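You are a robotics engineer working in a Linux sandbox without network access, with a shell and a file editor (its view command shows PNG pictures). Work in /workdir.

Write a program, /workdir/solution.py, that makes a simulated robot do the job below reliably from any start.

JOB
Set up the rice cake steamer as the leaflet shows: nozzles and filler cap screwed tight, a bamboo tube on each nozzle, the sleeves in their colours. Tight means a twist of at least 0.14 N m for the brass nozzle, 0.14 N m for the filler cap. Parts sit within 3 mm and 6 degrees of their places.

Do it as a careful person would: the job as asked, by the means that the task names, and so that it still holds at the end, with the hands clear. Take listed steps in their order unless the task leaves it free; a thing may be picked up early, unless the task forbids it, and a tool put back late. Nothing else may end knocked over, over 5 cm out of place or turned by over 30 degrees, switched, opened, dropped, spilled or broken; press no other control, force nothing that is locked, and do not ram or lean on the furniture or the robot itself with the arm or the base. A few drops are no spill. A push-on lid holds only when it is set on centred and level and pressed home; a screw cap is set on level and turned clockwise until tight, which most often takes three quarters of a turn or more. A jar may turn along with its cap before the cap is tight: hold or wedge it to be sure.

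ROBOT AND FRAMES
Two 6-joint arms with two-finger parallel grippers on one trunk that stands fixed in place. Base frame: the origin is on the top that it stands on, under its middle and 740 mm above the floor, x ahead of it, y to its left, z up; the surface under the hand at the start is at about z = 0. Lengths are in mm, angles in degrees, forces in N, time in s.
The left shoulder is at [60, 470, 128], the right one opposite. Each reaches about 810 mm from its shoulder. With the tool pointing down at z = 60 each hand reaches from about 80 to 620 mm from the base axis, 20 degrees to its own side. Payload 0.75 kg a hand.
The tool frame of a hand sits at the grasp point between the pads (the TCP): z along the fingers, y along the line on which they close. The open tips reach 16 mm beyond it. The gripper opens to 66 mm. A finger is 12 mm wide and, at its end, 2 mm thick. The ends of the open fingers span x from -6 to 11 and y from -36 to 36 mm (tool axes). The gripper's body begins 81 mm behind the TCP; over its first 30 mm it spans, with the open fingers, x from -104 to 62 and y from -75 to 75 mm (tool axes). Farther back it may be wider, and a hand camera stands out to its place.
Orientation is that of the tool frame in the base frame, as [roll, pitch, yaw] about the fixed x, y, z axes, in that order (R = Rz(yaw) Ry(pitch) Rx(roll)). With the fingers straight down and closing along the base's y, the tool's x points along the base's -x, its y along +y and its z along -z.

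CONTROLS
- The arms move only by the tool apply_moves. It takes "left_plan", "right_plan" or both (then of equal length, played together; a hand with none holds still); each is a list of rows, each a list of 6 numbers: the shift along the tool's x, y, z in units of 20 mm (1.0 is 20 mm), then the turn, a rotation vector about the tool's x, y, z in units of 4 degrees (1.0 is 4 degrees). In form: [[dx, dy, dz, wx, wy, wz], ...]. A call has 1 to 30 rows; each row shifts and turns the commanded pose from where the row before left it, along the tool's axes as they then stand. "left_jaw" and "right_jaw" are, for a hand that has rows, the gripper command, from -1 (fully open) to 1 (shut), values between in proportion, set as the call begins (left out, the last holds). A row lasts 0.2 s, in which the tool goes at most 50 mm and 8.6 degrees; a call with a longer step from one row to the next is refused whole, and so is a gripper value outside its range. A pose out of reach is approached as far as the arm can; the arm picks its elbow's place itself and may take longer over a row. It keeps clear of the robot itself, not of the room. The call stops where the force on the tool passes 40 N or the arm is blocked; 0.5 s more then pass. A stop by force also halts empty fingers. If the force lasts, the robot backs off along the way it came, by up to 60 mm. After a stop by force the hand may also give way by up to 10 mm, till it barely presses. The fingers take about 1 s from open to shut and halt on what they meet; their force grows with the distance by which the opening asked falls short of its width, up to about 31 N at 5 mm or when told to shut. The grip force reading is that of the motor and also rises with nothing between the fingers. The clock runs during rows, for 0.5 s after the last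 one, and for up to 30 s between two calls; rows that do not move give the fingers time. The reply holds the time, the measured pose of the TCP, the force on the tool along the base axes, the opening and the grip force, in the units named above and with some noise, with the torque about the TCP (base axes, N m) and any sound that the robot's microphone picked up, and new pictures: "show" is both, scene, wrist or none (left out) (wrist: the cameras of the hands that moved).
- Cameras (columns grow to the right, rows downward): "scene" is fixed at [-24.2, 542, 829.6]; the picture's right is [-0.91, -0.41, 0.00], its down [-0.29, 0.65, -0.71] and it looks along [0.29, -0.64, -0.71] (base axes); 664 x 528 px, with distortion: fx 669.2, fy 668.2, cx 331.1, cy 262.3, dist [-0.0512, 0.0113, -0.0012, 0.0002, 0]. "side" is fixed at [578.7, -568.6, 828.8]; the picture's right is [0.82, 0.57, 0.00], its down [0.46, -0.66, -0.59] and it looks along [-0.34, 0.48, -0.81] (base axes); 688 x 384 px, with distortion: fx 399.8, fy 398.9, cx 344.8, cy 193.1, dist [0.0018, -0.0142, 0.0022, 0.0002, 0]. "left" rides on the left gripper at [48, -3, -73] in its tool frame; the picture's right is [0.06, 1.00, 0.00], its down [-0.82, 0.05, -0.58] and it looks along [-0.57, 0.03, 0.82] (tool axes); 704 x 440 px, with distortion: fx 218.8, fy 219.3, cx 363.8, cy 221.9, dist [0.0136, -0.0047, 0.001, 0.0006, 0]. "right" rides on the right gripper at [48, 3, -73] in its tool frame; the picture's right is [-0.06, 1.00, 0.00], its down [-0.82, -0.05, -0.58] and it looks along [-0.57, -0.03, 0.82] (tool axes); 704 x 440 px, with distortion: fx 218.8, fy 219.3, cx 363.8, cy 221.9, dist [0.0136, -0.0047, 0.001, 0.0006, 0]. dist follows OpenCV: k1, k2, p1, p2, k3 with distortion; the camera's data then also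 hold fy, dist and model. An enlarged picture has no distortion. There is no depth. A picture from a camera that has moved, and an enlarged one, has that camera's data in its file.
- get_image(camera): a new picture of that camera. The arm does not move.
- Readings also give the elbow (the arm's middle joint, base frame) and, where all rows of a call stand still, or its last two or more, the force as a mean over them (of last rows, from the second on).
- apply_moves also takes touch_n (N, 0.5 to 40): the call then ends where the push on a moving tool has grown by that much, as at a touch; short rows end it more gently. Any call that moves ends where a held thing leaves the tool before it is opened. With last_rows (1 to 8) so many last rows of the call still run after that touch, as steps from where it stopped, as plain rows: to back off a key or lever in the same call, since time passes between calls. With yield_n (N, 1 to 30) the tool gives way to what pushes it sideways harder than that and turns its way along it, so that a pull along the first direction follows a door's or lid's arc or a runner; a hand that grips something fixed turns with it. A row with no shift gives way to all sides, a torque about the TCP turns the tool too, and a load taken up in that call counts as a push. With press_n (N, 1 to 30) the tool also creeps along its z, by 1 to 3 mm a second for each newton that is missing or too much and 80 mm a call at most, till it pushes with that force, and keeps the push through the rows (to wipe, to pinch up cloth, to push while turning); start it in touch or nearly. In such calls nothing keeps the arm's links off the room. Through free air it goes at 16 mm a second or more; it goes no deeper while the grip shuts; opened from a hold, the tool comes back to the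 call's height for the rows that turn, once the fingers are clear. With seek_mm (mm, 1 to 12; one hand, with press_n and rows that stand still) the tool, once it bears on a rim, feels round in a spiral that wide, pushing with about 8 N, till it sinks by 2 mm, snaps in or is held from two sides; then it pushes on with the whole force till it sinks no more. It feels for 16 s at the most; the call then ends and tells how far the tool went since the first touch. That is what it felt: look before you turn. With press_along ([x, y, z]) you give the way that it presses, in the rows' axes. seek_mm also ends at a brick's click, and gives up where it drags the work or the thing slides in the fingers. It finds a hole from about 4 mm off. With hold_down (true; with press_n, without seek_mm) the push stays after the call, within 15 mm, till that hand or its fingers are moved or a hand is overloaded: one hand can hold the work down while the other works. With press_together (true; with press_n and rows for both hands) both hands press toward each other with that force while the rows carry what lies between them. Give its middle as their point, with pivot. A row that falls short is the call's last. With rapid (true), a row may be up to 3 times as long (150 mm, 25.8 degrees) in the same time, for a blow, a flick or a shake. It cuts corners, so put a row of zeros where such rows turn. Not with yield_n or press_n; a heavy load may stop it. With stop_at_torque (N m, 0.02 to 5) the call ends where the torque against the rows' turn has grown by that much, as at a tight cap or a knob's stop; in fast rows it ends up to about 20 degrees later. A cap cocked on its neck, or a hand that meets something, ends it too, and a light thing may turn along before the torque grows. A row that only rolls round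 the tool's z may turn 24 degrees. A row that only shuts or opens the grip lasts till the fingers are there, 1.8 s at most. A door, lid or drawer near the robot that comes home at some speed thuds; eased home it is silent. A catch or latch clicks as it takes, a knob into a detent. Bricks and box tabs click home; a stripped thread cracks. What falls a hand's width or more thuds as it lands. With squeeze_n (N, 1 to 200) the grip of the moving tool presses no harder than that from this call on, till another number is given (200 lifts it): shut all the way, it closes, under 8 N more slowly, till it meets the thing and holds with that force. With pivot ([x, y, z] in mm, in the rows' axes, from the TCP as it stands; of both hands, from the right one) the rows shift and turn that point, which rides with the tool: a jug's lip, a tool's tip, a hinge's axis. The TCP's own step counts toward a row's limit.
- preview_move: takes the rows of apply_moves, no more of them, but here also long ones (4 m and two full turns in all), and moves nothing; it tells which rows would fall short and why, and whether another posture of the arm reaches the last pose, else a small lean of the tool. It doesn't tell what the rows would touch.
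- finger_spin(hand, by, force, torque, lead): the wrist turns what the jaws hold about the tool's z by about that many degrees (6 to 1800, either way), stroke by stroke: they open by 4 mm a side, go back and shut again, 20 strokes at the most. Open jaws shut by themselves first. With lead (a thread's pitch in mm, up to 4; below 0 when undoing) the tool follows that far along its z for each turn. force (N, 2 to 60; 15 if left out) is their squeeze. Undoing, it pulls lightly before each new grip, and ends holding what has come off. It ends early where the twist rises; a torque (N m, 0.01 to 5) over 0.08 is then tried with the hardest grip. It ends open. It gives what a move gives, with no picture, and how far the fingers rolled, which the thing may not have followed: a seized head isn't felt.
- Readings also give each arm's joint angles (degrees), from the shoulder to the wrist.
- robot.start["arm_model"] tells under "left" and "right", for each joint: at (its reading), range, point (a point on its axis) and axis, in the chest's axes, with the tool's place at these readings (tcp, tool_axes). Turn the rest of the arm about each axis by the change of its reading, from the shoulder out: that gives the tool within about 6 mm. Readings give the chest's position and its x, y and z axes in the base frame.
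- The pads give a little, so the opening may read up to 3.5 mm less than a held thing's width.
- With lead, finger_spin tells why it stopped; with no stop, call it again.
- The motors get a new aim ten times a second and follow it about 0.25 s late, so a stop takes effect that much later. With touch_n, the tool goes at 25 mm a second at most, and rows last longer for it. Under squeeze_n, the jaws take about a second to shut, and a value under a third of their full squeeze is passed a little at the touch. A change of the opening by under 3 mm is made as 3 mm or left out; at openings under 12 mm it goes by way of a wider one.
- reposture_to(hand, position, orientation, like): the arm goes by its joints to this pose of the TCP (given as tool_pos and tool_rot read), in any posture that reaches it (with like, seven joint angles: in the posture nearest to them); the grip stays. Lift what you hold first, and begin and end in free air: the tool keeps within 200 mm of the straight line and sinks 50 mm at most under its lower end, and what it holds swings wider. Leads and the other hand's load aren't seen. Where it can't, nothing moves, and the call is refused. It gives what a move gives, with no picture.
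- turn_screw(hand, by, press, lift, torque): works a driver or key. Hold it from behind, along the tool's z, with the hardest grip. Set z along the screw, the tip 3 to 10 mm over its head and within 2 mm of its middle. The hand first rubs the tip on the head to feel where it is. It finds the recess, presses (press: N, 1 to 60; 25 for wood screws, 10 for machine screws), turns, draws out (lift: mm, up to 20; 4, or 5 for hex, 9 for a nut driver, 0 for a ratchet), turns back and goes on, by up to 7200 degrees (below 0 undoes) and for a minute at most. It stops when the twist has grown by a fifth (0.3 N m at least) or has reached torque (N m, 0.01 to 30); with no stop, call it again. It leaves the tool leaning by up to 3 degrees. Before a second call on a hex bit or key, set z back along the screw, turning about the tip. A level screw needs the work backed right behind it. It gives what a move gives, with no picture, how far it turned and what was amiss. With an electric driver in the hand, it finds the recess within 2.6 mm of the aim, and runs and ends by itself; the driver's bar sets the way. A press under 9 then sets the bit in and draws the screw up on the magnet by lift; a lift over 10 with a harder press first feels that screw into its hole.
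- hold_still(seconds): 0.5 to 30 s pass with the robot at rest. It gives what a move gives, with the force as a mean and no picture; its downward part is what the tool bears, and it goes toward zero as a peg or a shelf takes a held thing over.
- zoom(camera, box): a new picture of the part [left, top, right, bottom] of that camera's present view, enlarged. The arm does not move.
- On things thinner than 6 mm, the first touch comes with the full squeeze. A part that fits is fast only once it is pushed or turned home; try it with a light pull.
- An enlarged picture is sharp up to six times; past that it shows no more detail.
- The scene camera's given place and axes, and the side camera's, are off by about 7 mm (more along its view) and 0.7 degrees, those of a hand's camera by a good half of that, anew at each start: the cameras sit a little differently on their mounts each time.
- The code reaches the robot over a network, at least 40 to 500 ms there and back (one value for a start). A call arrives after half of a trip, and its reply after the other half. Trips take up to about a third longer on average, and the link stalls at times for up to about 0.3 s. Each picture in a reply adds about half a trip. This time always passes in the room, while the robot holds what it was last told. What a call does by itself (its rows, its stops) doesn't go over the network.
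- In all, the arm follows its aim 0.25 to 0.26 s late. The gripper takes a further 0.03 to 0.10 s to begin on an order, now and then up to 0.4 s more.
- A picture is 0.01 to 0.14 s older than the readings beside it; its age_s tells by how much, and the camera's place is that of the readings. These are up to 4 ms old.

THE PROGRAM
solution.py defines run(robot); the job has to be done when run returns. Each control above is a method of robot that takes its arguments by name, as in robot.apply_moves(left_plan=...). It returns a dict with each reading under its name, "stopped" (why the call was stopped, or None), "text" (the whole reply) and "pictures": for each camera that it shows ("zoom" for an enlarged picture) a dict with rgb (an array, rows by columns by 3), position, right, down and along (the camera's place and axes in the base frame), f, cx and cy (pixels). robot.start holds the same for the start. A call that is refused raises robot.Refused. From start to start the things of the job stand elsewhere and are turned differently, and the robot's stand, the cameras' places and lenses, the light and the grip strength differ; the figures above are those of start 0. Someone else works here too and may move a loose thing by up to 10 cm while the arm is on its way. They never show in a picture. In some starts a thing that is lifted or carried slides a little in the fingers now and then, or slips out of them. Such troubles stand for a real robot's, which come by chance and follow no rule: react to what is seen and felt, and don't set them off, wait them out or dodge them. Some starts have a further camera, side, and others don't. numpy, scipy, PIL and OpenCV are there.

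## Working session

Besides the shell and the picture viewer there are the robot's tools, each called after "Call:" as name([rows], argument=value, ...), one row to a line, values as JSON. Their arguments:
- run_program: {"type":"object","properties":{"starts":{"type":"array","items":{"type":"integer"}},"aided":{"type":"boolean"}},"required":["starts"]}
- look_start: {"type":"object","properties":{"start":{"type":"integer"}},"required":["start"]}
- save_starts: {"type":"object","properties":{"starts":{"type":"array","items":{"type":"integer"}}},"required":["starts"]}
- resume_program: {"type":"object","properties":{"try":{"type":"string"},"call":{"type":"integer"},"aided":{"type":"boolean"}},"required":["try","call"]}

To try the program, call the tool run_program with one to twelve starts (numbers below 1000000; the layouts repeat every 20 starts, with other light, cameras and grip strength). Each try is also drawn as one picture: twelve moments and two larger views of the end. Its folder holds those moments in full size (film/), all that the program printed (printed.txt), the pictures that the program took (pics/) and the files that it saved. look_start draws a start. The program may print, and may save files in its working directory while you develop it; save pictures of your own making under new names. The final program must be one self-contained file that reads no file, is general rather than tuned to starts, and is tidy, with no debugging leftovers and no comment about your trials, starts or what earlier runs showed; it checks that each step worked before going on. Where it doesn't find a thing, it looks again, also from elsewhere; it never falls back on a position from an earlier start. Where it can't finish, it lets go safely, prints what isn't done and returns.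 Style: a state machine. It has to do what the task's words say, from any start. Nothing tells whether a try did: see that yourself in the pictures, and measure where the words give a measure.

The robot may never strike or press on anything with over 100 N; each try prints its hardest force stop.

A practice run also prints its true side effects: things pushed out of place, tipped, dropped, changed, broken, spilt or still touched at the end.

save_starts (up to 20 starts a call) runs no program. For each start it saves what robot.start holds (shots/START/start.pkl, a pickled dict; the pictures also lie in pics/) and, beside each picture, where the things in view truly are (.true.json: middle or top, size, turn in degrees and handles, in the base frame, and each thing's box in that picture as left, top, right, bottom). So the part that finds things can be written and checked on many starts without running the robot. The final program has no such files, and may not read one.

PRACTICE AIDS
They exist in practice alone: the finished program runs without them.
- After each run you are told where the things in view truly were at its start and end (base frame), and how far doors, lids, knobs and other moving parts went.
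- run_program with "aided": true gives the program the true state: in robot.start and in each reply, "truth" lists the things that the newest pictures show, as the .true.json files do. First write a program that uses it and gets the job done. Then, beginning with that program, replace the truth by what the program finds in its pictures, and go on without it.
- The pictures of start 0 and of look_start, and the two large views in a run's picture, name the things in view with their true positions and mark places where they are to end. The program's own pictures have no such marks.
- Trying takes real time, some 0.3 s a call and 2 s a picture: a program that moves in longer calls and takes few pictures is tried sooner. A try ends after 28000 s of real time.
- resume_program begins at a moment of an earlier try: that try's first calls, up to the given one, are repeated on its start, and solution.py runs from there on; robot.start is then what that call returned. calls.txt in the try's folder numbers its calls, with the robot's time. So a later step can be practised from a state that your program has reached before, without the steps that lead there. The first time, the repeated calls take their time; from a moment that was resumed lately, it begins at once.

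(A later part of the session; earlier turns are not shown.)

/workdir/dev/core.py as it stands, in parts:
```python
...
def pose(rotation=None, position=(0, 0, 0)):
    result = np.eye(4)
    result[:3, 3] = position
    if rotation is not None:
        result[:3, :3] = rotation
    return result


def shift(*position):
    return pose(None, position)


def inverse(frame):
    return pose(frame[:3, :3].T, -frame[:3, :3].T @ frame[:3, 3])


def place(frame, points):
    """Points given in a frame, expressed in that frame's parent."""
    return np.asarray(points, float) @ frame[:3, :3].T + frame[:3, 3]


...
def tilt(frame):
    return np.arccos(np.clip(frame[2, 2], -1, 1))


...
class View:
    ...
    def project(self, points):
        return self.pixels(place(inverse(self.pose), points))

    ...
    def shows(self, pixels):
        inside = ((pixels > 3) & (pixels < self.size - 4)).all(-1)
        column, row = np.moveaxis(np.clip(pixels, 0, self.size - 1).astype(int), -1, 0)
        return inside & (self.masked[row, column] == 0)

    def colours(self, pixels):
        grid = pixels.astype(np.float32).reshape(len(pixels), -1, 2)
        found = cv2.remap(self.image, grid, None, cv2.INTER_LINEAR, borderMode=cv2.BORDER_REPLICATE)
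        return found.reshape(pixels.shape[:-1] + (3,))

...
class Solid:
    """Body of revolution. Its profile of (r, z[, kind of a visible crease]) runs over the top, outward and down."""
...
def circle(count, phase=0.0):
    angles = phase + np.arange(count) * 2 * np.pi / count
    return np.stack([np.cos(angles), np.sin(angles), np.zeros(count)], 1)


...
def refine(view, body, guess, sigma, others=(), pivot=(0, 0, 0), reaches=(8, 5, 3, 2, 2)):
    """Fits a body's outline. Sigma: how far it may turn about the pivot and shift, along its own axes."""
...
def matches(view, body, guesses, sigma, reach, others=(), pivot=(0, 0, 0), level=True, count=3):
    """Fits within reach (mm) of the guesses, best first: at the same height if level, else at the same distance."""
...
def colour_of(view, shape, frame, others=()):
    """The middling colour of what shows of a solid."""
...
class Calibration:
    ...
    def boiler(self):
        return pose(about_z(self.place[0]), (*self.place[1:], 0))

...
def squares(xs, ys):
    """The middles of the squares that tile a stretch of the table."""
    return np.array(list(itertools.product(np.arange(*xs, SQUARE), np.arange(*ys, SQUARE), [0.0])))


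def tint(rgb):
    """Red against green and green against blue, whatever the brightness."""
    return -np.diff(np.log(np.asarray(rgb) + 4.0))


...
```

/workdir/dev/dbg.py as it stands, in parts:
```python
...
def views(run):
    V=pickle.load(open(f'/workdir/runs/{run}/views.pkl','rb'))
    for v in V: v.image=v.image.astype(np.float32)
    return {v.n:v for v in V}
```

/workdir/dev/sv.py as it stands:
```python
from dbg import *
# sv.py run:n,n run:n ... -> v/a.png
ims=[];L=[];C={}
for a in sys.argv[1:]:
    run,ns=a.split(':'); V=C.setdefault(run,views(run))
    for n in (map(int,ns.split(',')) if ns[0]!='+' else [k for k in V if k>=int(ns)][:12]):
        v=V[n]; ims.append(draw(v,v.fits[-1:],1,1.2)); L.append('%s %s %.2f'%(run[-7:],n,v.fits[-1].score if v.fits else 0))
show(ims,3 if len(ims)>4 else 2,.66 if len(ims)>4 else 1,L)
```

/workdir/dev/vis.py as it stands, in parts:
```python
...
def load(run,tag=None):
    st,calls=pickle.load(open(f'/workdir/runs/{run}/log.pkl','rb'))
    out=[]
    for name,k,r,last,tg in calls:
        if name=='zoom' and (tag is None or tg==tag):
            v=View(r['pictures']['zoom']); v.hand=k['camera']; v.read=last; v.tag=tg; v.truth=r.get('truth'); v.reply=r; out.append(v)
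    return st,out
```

View /workdir/v/a.png

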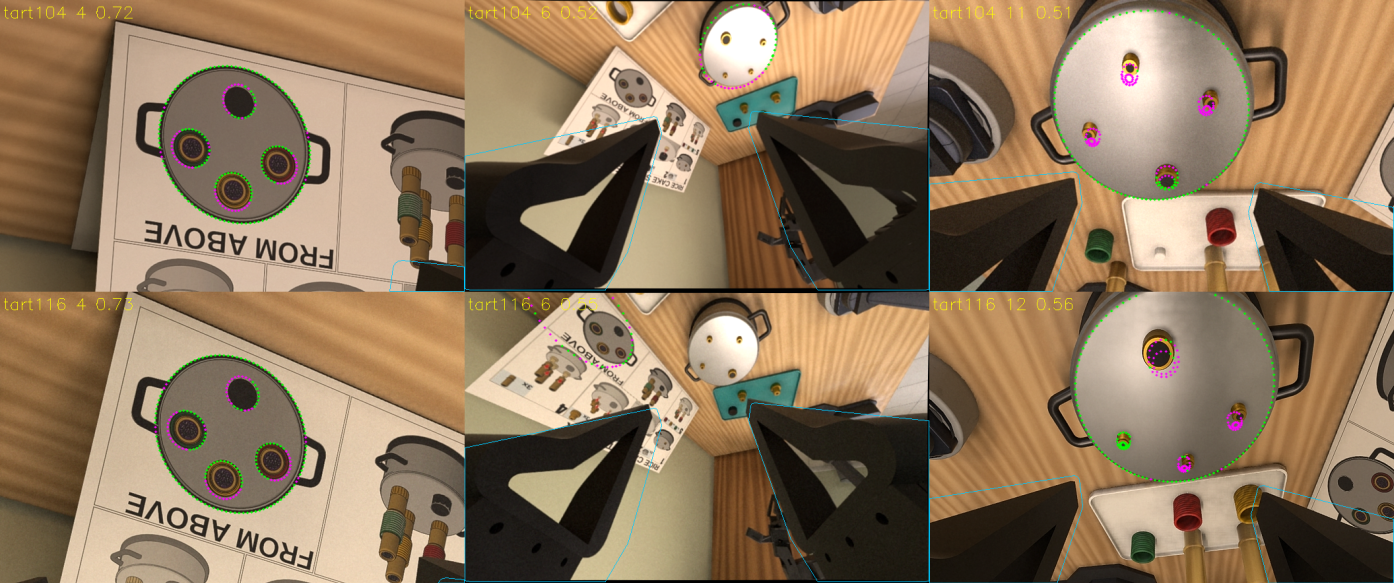

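```bash
cd /workdir && cat > dev/t4.py <<'E'
from dbg import *
from scipy.optimize import minimize
Vs=[]
for s in (108,113,121,131,138,147):
    V=views(f'018_start{s}'); Vs.append([v for v in V.values() if 'find_leaflet' in v.tag and v.fits and len(v.fits[-1].marks)>150][-1])
def body(p): 
    R,r,rf,k,xf,x0=p
    return [(Solid([(0,.1),(a,.1),(a,0),(0,0)],kind),c) for a,kind,c in zip((R,r,r,r,rf),(DARK,ANY,ANY,ANY,DARK),[0*UP,*(SITES[:3]*k+[x0,0,0]),np.array([xf,0,0])])]
p=np.array([51,12.3,11,.595,-28.6,0]); st=np.array([0,.4,.4,.01,.5,.4])
def sc(p): return np.mean([refine(v,body(p),v.fits[-1].pose,[.1,.1,.1,15,15,15],reaches=(5,3,2,2)).score for v in Vs])
best=sc(p)
for it in range(5):
    for i in range(1,6):
        for d in (1,-1):
            while True:
                q=p.copy(); q[i]+=d*st[i]; s=sc(q)
                if s>best+1e-4: p,best=q,s
                else: break
    st*=.7
print(p,best)
for v in Vs:
    f=refine(v,body(p),v.fits[-1].pose,[.1,.1,.1,15,15,15],reaches=(5,3,2,2)); print(f.score,f.pose[:3,3],tilt(f.pose)/DEG,np.degrees(np.arctan2(-f.pose[1,2],-f.pose[0,2])))
    for r in (9,10,11,12): print('   ',r,[tint(np.median(v.colours(v.project(place(f.pose,c+r*circle(24)))),0)).round(2) for _,c in body(p)[1:4]])
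E
python3 dev/t4.py | head -24
cat > dev/t5.py <<'E'
from dbg import *
KIND={'filler cap':'cap','brass nozzle':'nozzle','bamboo tube':'tube'}
def kind(t): return KIND.get(t['name'],'sleeve' if 'sleeve' in t['name'] else None)
rows=[]; table=squares((-70,560),(-552,560))
for s in (108,113,121,131,138,147):
    V=views(f'018_start{s}'); e,_,_=pickle.load(open(f'runs/018_start{s}/cal.pkl','rb')); W={a.name:w for a,w in e.white.items()}
    b=[t for v in V.values() for t in v.truth if 'boiler' in t['name']][0]; off=(np.array(b['centre'])-e.scene.boiler[:3,3])*[1,1,0]
    t0=time.time(); n=0
    for v in V.values():
        if 'look_over' not in v.tag: continue
        n+=1; spots=table[v.shows(v.project(table+20*UP))&(place(inverse(e.scene.drawing),table)[:,2]>0)&(np.linalg.norm(table-e.scene.boiler[:3,3],axis=1)>90)]
        for k,sh in SHAPES.items():
            for f in matches(v,[(sh,np.zeros(3))],[shift(*q+2*UP) for q in spots],[.003,.003,.001,10,10,2],24,count=8):
                P=f.pose[:3,3]+off; t=min(v.truth,key=lambda t:np.linalg.norm((t['centre']-P)[:2]),default=None); d=np.linalg.norm((t['centre']-P)[:2]) if t else 999
                c=colour_of(v,sh,f.pose)
                rows.append(dict(s=s,n=v.n,k=k,score=f.score,N=len(f.marks),true=d<12 and kind(t)==k,near=t['name'] if d<30 else '',d=d,tint=tint(c)-W[v.hand],raw=tint(c),lum=c.mean(),P=P,fit=f,whole=v.shows(v.project(place(f.pose,np.r_[circle(6)*sh.radius,circle(6)*sh.radius+sh.high*UP]))).all()))
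        v.maps={}
    print(s,n,'%.1f s/pic'%((time.time()-t0)/n),W)
pickle.dump(rows,open('dev/rows.pkl','wb'))
E
python3 dev/t5.py; python3 dev/sv.py 018_start121:+38
```

```text
[ 51.    11.1   11.12   0.6  -28.05  -0.33] 0.8986316278982306
0.9017103742242103 [566.14 -90.2   66.22] 59.84475668957641 0.22349825616864977
    9 [array([0.57, 0.3 ], dtype=float32), array([0.37, 0.62], dtype=float32), array([0.04, 0.44], dtype=float32)]
    10 [array([0.6 , 0.26], dtype=float32), array([0.29, 0.68], dtype=float32), array([-0.04,  0.38], dtype=float32)]
    11 [array([0.6 , 0.21], dtype=float32), array([0.3 , 0.76], dtype=float32), array([-0.07,  0.37], dtype=float32)]
    12 [array([0.3, 0.2], dtype=float32), array([0.25, 0.35], dtype=float32), array([0.08, 0.16], dtype=float32)]
0.8570894871120054 [ 579.47 -111.2    66.12] 59.96037616834756 0.07099513065103986
    9 [array([0.55, 0.36], dtype=float32), array([0.37, 0.71], dtype=float32), array([0.23, 0.48], dtype=float32)]
    10 [array([0.65, 0.3 ], dtype=float32), array([0.39, 0.8 ], dtype=float32), array([-0.07,  0.44], dtype=float32)]
    11 [array([0.71, 0.21], dtype=float32), array([0.41, 0.76], dtype=float32), array([-0.11,  0.42], dtype=float32)]
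    12 [array([0.25, 0.18], dtype=float32), array([0.32, 0.43], dtype=float32), array([0.14, 0.22], dtype=float32)]
0.8970654993675091 [ 509.88 -180.12   65.78] 59.62438822954503 0.5557001913384111
    9 [array([0.55, 0.39], dtype=float32), array([0.33, 0.73], dtype=float32), array([0.23, 0.45], dtype=float32)]
    10 [array([0.61, 0.27], dtype=float32), array([0.38, 0.72], dtype=float32), array([-0.05,  0.41], dtype=float32)]
    11 [array([0.7, 0.2], dtype=float32), array([0.39, 0.72], dtype=float32), array([-0.11,  0.41], dtype=float32)]
    12 [array([0.26, 0.18], dtype=float32), array([0.29, 0.34], dtype=float32), array([0.12, 0.21], dtype=float32)]
0.9095137570419013 [ 559.31 -131.09   65.21] 59.002057132461445 2.7138970220294434
    9 [array([0.54, 0.37], dtype=float32), array([0.29, 0.69], dtype=float32), array([0.13, 0.46], dtype=float32)]
    10 [array([0.6 , 0.23], dtype=float32), array([0.33, 0.66], dtype=float32), array([-0.09,  0.38], dtype=float32)]
    11 [array([0.63, 0.19], dtype=float32), array([0.37, 0.72], dtype=float32), array([-0.12,  0.37], dtype=float32)]
    12 [array([0.21, 0.17], dtype=float32), array([0.23, 0.31], dtype=float32), array([0.1, 0.2], dtype=float32)]
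0.9186508073843646 [ 554.81 -162.74   66.73] 59.71779540027732 0.6913506581553648
    9 [array([0.52, 0.47], dtype=float32), array([0.23, 0.73], dtype=float32), array([0.09, 0.49], dtype=float32)]
    10 [array([0.57, 0.3 ], dtype=float32), array([0.23, 0.62], dtype=float32), array([-0.01,  0.43], dtype=float32)]
108 14 2.2 s/pic {'left': array([0.12, 0.2 ], dtype=float32), 'right': array([0.07, 0.07], dtype=float32)}
113 31 2.0 s/pic {'left': array([0.08, 0.15], dtype=float32), 'right': array([0.11, 0.11], dtype=float32)}
121 42 1.9 s/pic {'left': array([0.1 , 0.17], dtype=float32), 'right': array([0.13, 0.13], dtype=float32)}
131 33 1.3 s/pic {'left': array([0.07, 0.16], dtype=float32), 'right': array([0.08, 0.18], dtype=float32)}
138 39 1.8 s/pic {'left': array([0.09, 0.19], dtype=float32), 'right': array([0.11, 0.16], dtype=float32)}
147 27 2.4 s/pic {'left': array([-0.11,  0.01], dtype=float32), 'right': array([0.14, 0.2 ], dtype=float32)}
```

View /workdir/v/a.png

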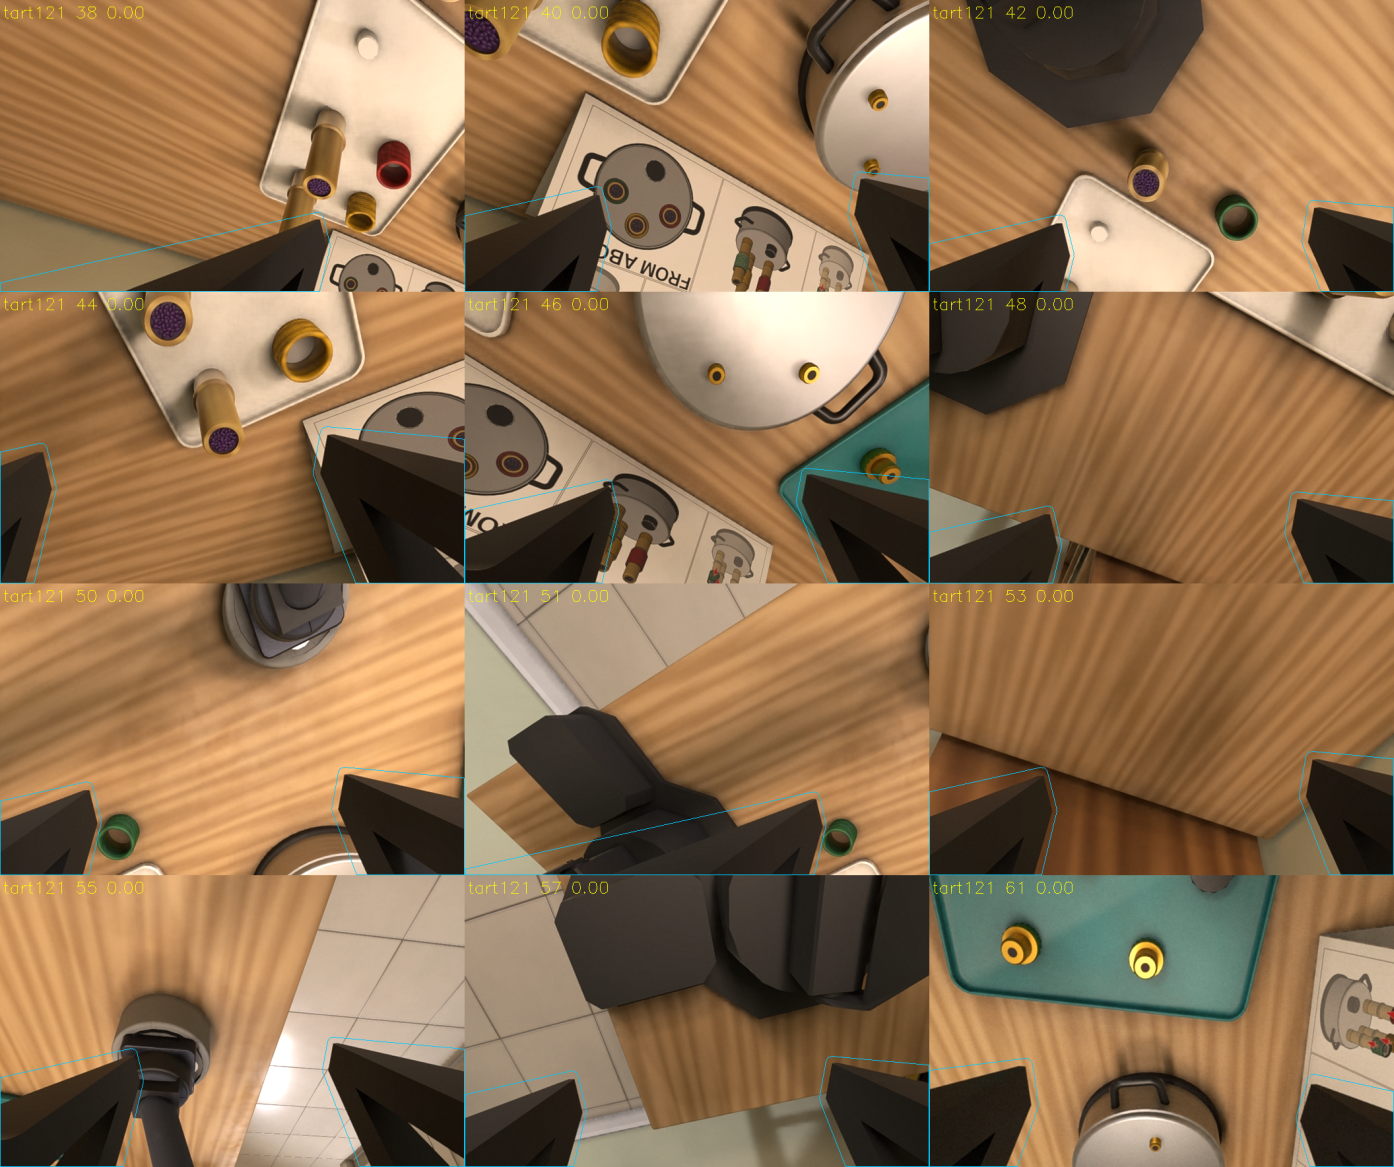

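```bash
cd /workdir && cat > dev/t6.py <<'E'
from dbg import *
rows=pickle.load(open('dev/rows.pkl','rb'))
seen=set(); R=[]
for r in sorted(rows,key=lambda r:-r['score']):
    key=(r['s'],r['n'],r['k'],r['near'],tuple(np.round(r['P'][:2]/40)))
    if key not in seen and not any(q['s']==r['s'] and q['n']==r['n'] and q['k']==r['k'] and np.linalg.norm(q['P']-r['P'])<20 for q in R[-4000:]): seen.add(key); R.append(r)
for k in SHAPES:
    for name in sorted({r['near'] for r in R if r['true'] and r['k']==k}):
        T=[r for r in R if r['true'] and r['k']==k and r['near']==name and r['whole']]; q=lambda a:np.percentile(a,[0,10,50,90,100]).round(2)
        print(k,name,len(T),'score',q([r['score'] for r in T]),'u',q([r['raw'][0] for r in T]),'v',q([r['raw'][1] for r in T]),'lum',q([r['lum'] for r in T]).round(),'N',q([r['N'] for r in T])[[0,2]],'d',q([r['d'] for r in T])[[2,4]])
    F=[r for r in R if not r['true'] and r['k']==k]
    for r in F[:14]: print('     F %.2f'%r['score'],r['N'],r['whole'],r['s'],r['n'],r['near'],r['raw'].round(2),round(r['lum']),r['P'].round())
E
python3 dev/t6.py
```

```text
cap filler cap 14 score [0.84 0.84 0.92 0.96 0.98] u [-0.38 -0.23  0.08  0.12  0.13] v [0.02 0.02 0.12 0.22 0.3 ] lum [16. 29. 45. 78. 99.] N [24.  48.5] d [2.05 5.9 ]
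     F 0.89 35 True 108 36 yellow rattan sleeve [0.4  1.52] 42 [ 461. -144.    2.]
     F 0.88 33 True 147 37 yellow rattan sleeve [0.42 1.69] 60 [ 472. -250.    2.]
     F 0.88 35 True 147 53 green rattan sleeve [-0.34  0.93] 15 [ 190. -319.    2.]
     F 0.87 33 True 121 37 yellow rattan sleeve [0.41 1.51] 55 [ 433. -244.    2.]
     F 0.87 50 True 131 44 green rattan sleeve [-0.37  0.6 ] 36 [ 128. -282.    2.]
     F 0.86 22 False 113 71  [-0.45  0.6 ] 37 [ 229. -217.    2.]
     F 0.86 62 True 113 42 green rattan sleeve [-0.16  0.55] 24 [ 258. -168.    2.]
     F 0.86 57 True 138 41 yellow rattan sleeve [0.39 1.66] 46 [ 481. -255.    2.]
     F 0.86 64 True 113 45 green rattan sleeve [-0.19  0.62] 19 [ 259. -167.    2.]
     F 0.85 31 False 138 58 green rattan sleeve [-0.32  0.75] 20 [ 267. -254.    2.]
     F 0.85 53 True 108 41 green rattan sleeve [-0.26  0.67] 19 [ 155. -243.    3.]
     F 0.85 33 True 113 71  [0.39 1.52] 69 [ 444. -204.    2.]
     F 0.85 51 True 138 38 red rattan sleeve [1.18 0.37] 33 [ 384. -255.    2.]
     F 0.84 45 True 131 37 yellow rattan sleeve [0.36 1.49] 60 [ 468. -175.    2.]
nozzle brass nozzle 75 score [0.85 0.91 0.95 0.97 0.98] u [0.06 0.13 0.25 0.34 0.36] v [0.65 0.73 1.01 1.14 1.41] lum [ 35.  63. 112. 173. 192.] N [54. 74.] d [1.86 4.78]
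     F 0.82 22 False 138 46 yellow rattan sleeve [0.26 0.66] 52 [ 460. -255.    2.]
     F 0.78 25 False 138 38 bamboo tube [ 0.49 -0.29] 45 [ 473. -326.    2.]
     F 0.78 68 True 138 47 bamboo tray [ 0.34 -0.19] 53 [ 350. -308.    2.]
     F 0.77 20 False 113 71  [-0.44  0.58] 38 [ 220. -219.    2.]
     F 0.75 68 True 138 57  [ 0.41 -0.15] 43 [ 335. -314.    2.]
     F 0.74 52 True 108 36  [0.11 0.24] 72 [446. 108.   2.]
     F 0.74 77 True 138 46 bamboo tray [ 0.3  -0.13] 49 [ 350. -308.    2.]
     F 0.73 68 True 108 36 bamboo tray [ 0.31 -0.19] 55 [ 371. -205.    2.]
     F 0.73 27 False 113 71 bamboo tube [0.35 1.12] 72 [ 451. -213.    2.]
     F 0.72 68 True 138 58  [ 0.37 -0.15] 45 [ 335. -315.    2.]
     F 0.72 54 False 138 57 bamboo tube [ 0.35 -0.17] 39 [ 452. -318.    2.]
     F 0.71 62 True 108 36  [ 0.41 -0.25] 43 [ 487. -201.    2.]
     F 0.71 87 True 138 50 bamboo tube [ 0.37 -0.2 ] 35 [ 163. -254.    3.]
     F 0.70 24 False 113 71 bamboo tube [0.3  1.08] 64 [ 450. -233.    2.]
tube bamboo tube 34 score [0.81 0.84 0.89 0.94 0.97] u [0.24 0.25 0.3  0.34 0.36] v [0.29 0.33 0.54 0.65 0.68] lum [ 47.  59.  74.  88. 106.] N [62. 94.] d [1.19 4.47]
     F 0.78 22 False 113 91  [0.13 0.28] 12 [155. 536.   2.]
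     F 0.76 32 False 113 82 filler cap [0.06 0.11] 66 [428. 336.   2.]
     F 0.72 24 False 113 71 green rattan sleeve [-0.35  0.5 ] 38 [ 253. -186.    2.]
     F 0.72 25 False 131 81 brass nozzle [0.37 1.  ] 61 [313. 266.   2.]
     F 0.72 26 False 147 37  [0.15 0.21] 130 [ 369. -369.    2.]
     F 0.71 23 False 147 50  [ 0.09 -0.02] 39 [16.  4.  2.]
     F 0.71 24 False 113 72  [0.21 0.35] 22 [ 127. -401.    2.]
     F 0.71 38 False 138 56 green rattan sleeve [-0.34  0.76] 21 [ 276. -263.    2.]
     F 0.69 34 False 113 71 yellow rattan sleeve [0.32 1.12] 65 [ 455. -167.    2.]
     F 0.68 17 False 147 61  [0.14 0.22] 17 [ 237. -563.    2.]
     F 0.68 40 False 113 71  [0.09 0.16] 159 [ 489. -130.    2.]
     F 0.68 28 False 138 90 brass nozzle [0.22 1.07] 45 [259. 162.   2.]
     F 0.68 33 False 113 71 red rattan sleeve [1.13 0.21] 44 [ 360. -167.    2.]
     F 0.68 42 False 138 46 red rattan sleeve [0.91 0.36] 30 [ 367. -263.    2.]
sleeve green rattan sleeve 17 score [0.63 0.78 0.91 0.97 0.97] u [-0.45 -0.39 -0.23 -0.13 -0.08] v [0.51 0.53 0.6  0.75 0.94] lum [19. 22. 28. 42. 49.] N [22. 54.] d [1.05 5.2 ]
sleeve red rattan sleeve 22 score [0.81 0.86 0.95 0.99 1.  ] u [0.9  0.94 1.   1.06 1.1 ] v [-0.    0.25  0.3   0.34  0.39] lum [29. 30. 38. 55. 65.] N [22.  44.5] d [1.6  3.78]
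sleeve yellow rattan sleeve 22 score [0.86 0.89 0.95 0.99 0.99] u [0.35 0.36 0.38 0.41 0.43] v [1.13 1.18 1.27 1.38 1.44] lum [43. 46. 64. 69. 71.] N [24. 47.] d [1.91 4.3 ]
     F 0.79 22 False 138 58 green rattan sleeve [-0.47  0.75] 27 [ 259. -246.    2.]
     F 0.76 19 False 138 56 green rattan sleeve [-0.1   0.44] 19 [ 256. -247.    2.]
     F 0.76 22 True 113 72  [0.28 0.61] 82 [  36. -486.    2.]
     F 0.75 27 False 113 67  [0.37 1.2 ] 65 [ 447. -195.    2.]
     F 0.73 34 False 138 57 bamboo tube [0.29 0.37] 54 [ 457. -332.    2.]
     F 0.72 26 True 138 52  [0.01 0.06] 121 [161. 456.   2.]
     F 0.71 22 False 113 52  [0.4  0.73] 38 [ 218. -210.    2.]
     F 0.71 23 True 108 36  [0.14 0.27] 71 [445. 114.   2.]
     F 0.71 20 False 131 48 bamboo tray [0.33 0.61] 75 [ 360. -246.    2.]
     F 0.70 43 True 108 36 bamboo tray [0.27 0.27] 64 [ 371. -217.    2.]
     F 0.70 18 False 138 54  [0.07 0.11] 159 [-95.  13.   2.]
     F 0.68 23 False 113 54  [0.4  0.79] 43 [ 218. -210.    2.]
     F 0.68 21 False 138 64  [0.25 0.53] 48 [ -49. -569.    2.]
     F 0.67 23 False 147 61  [0.13 0.12] 18 [ 174. -538.    2.]
```

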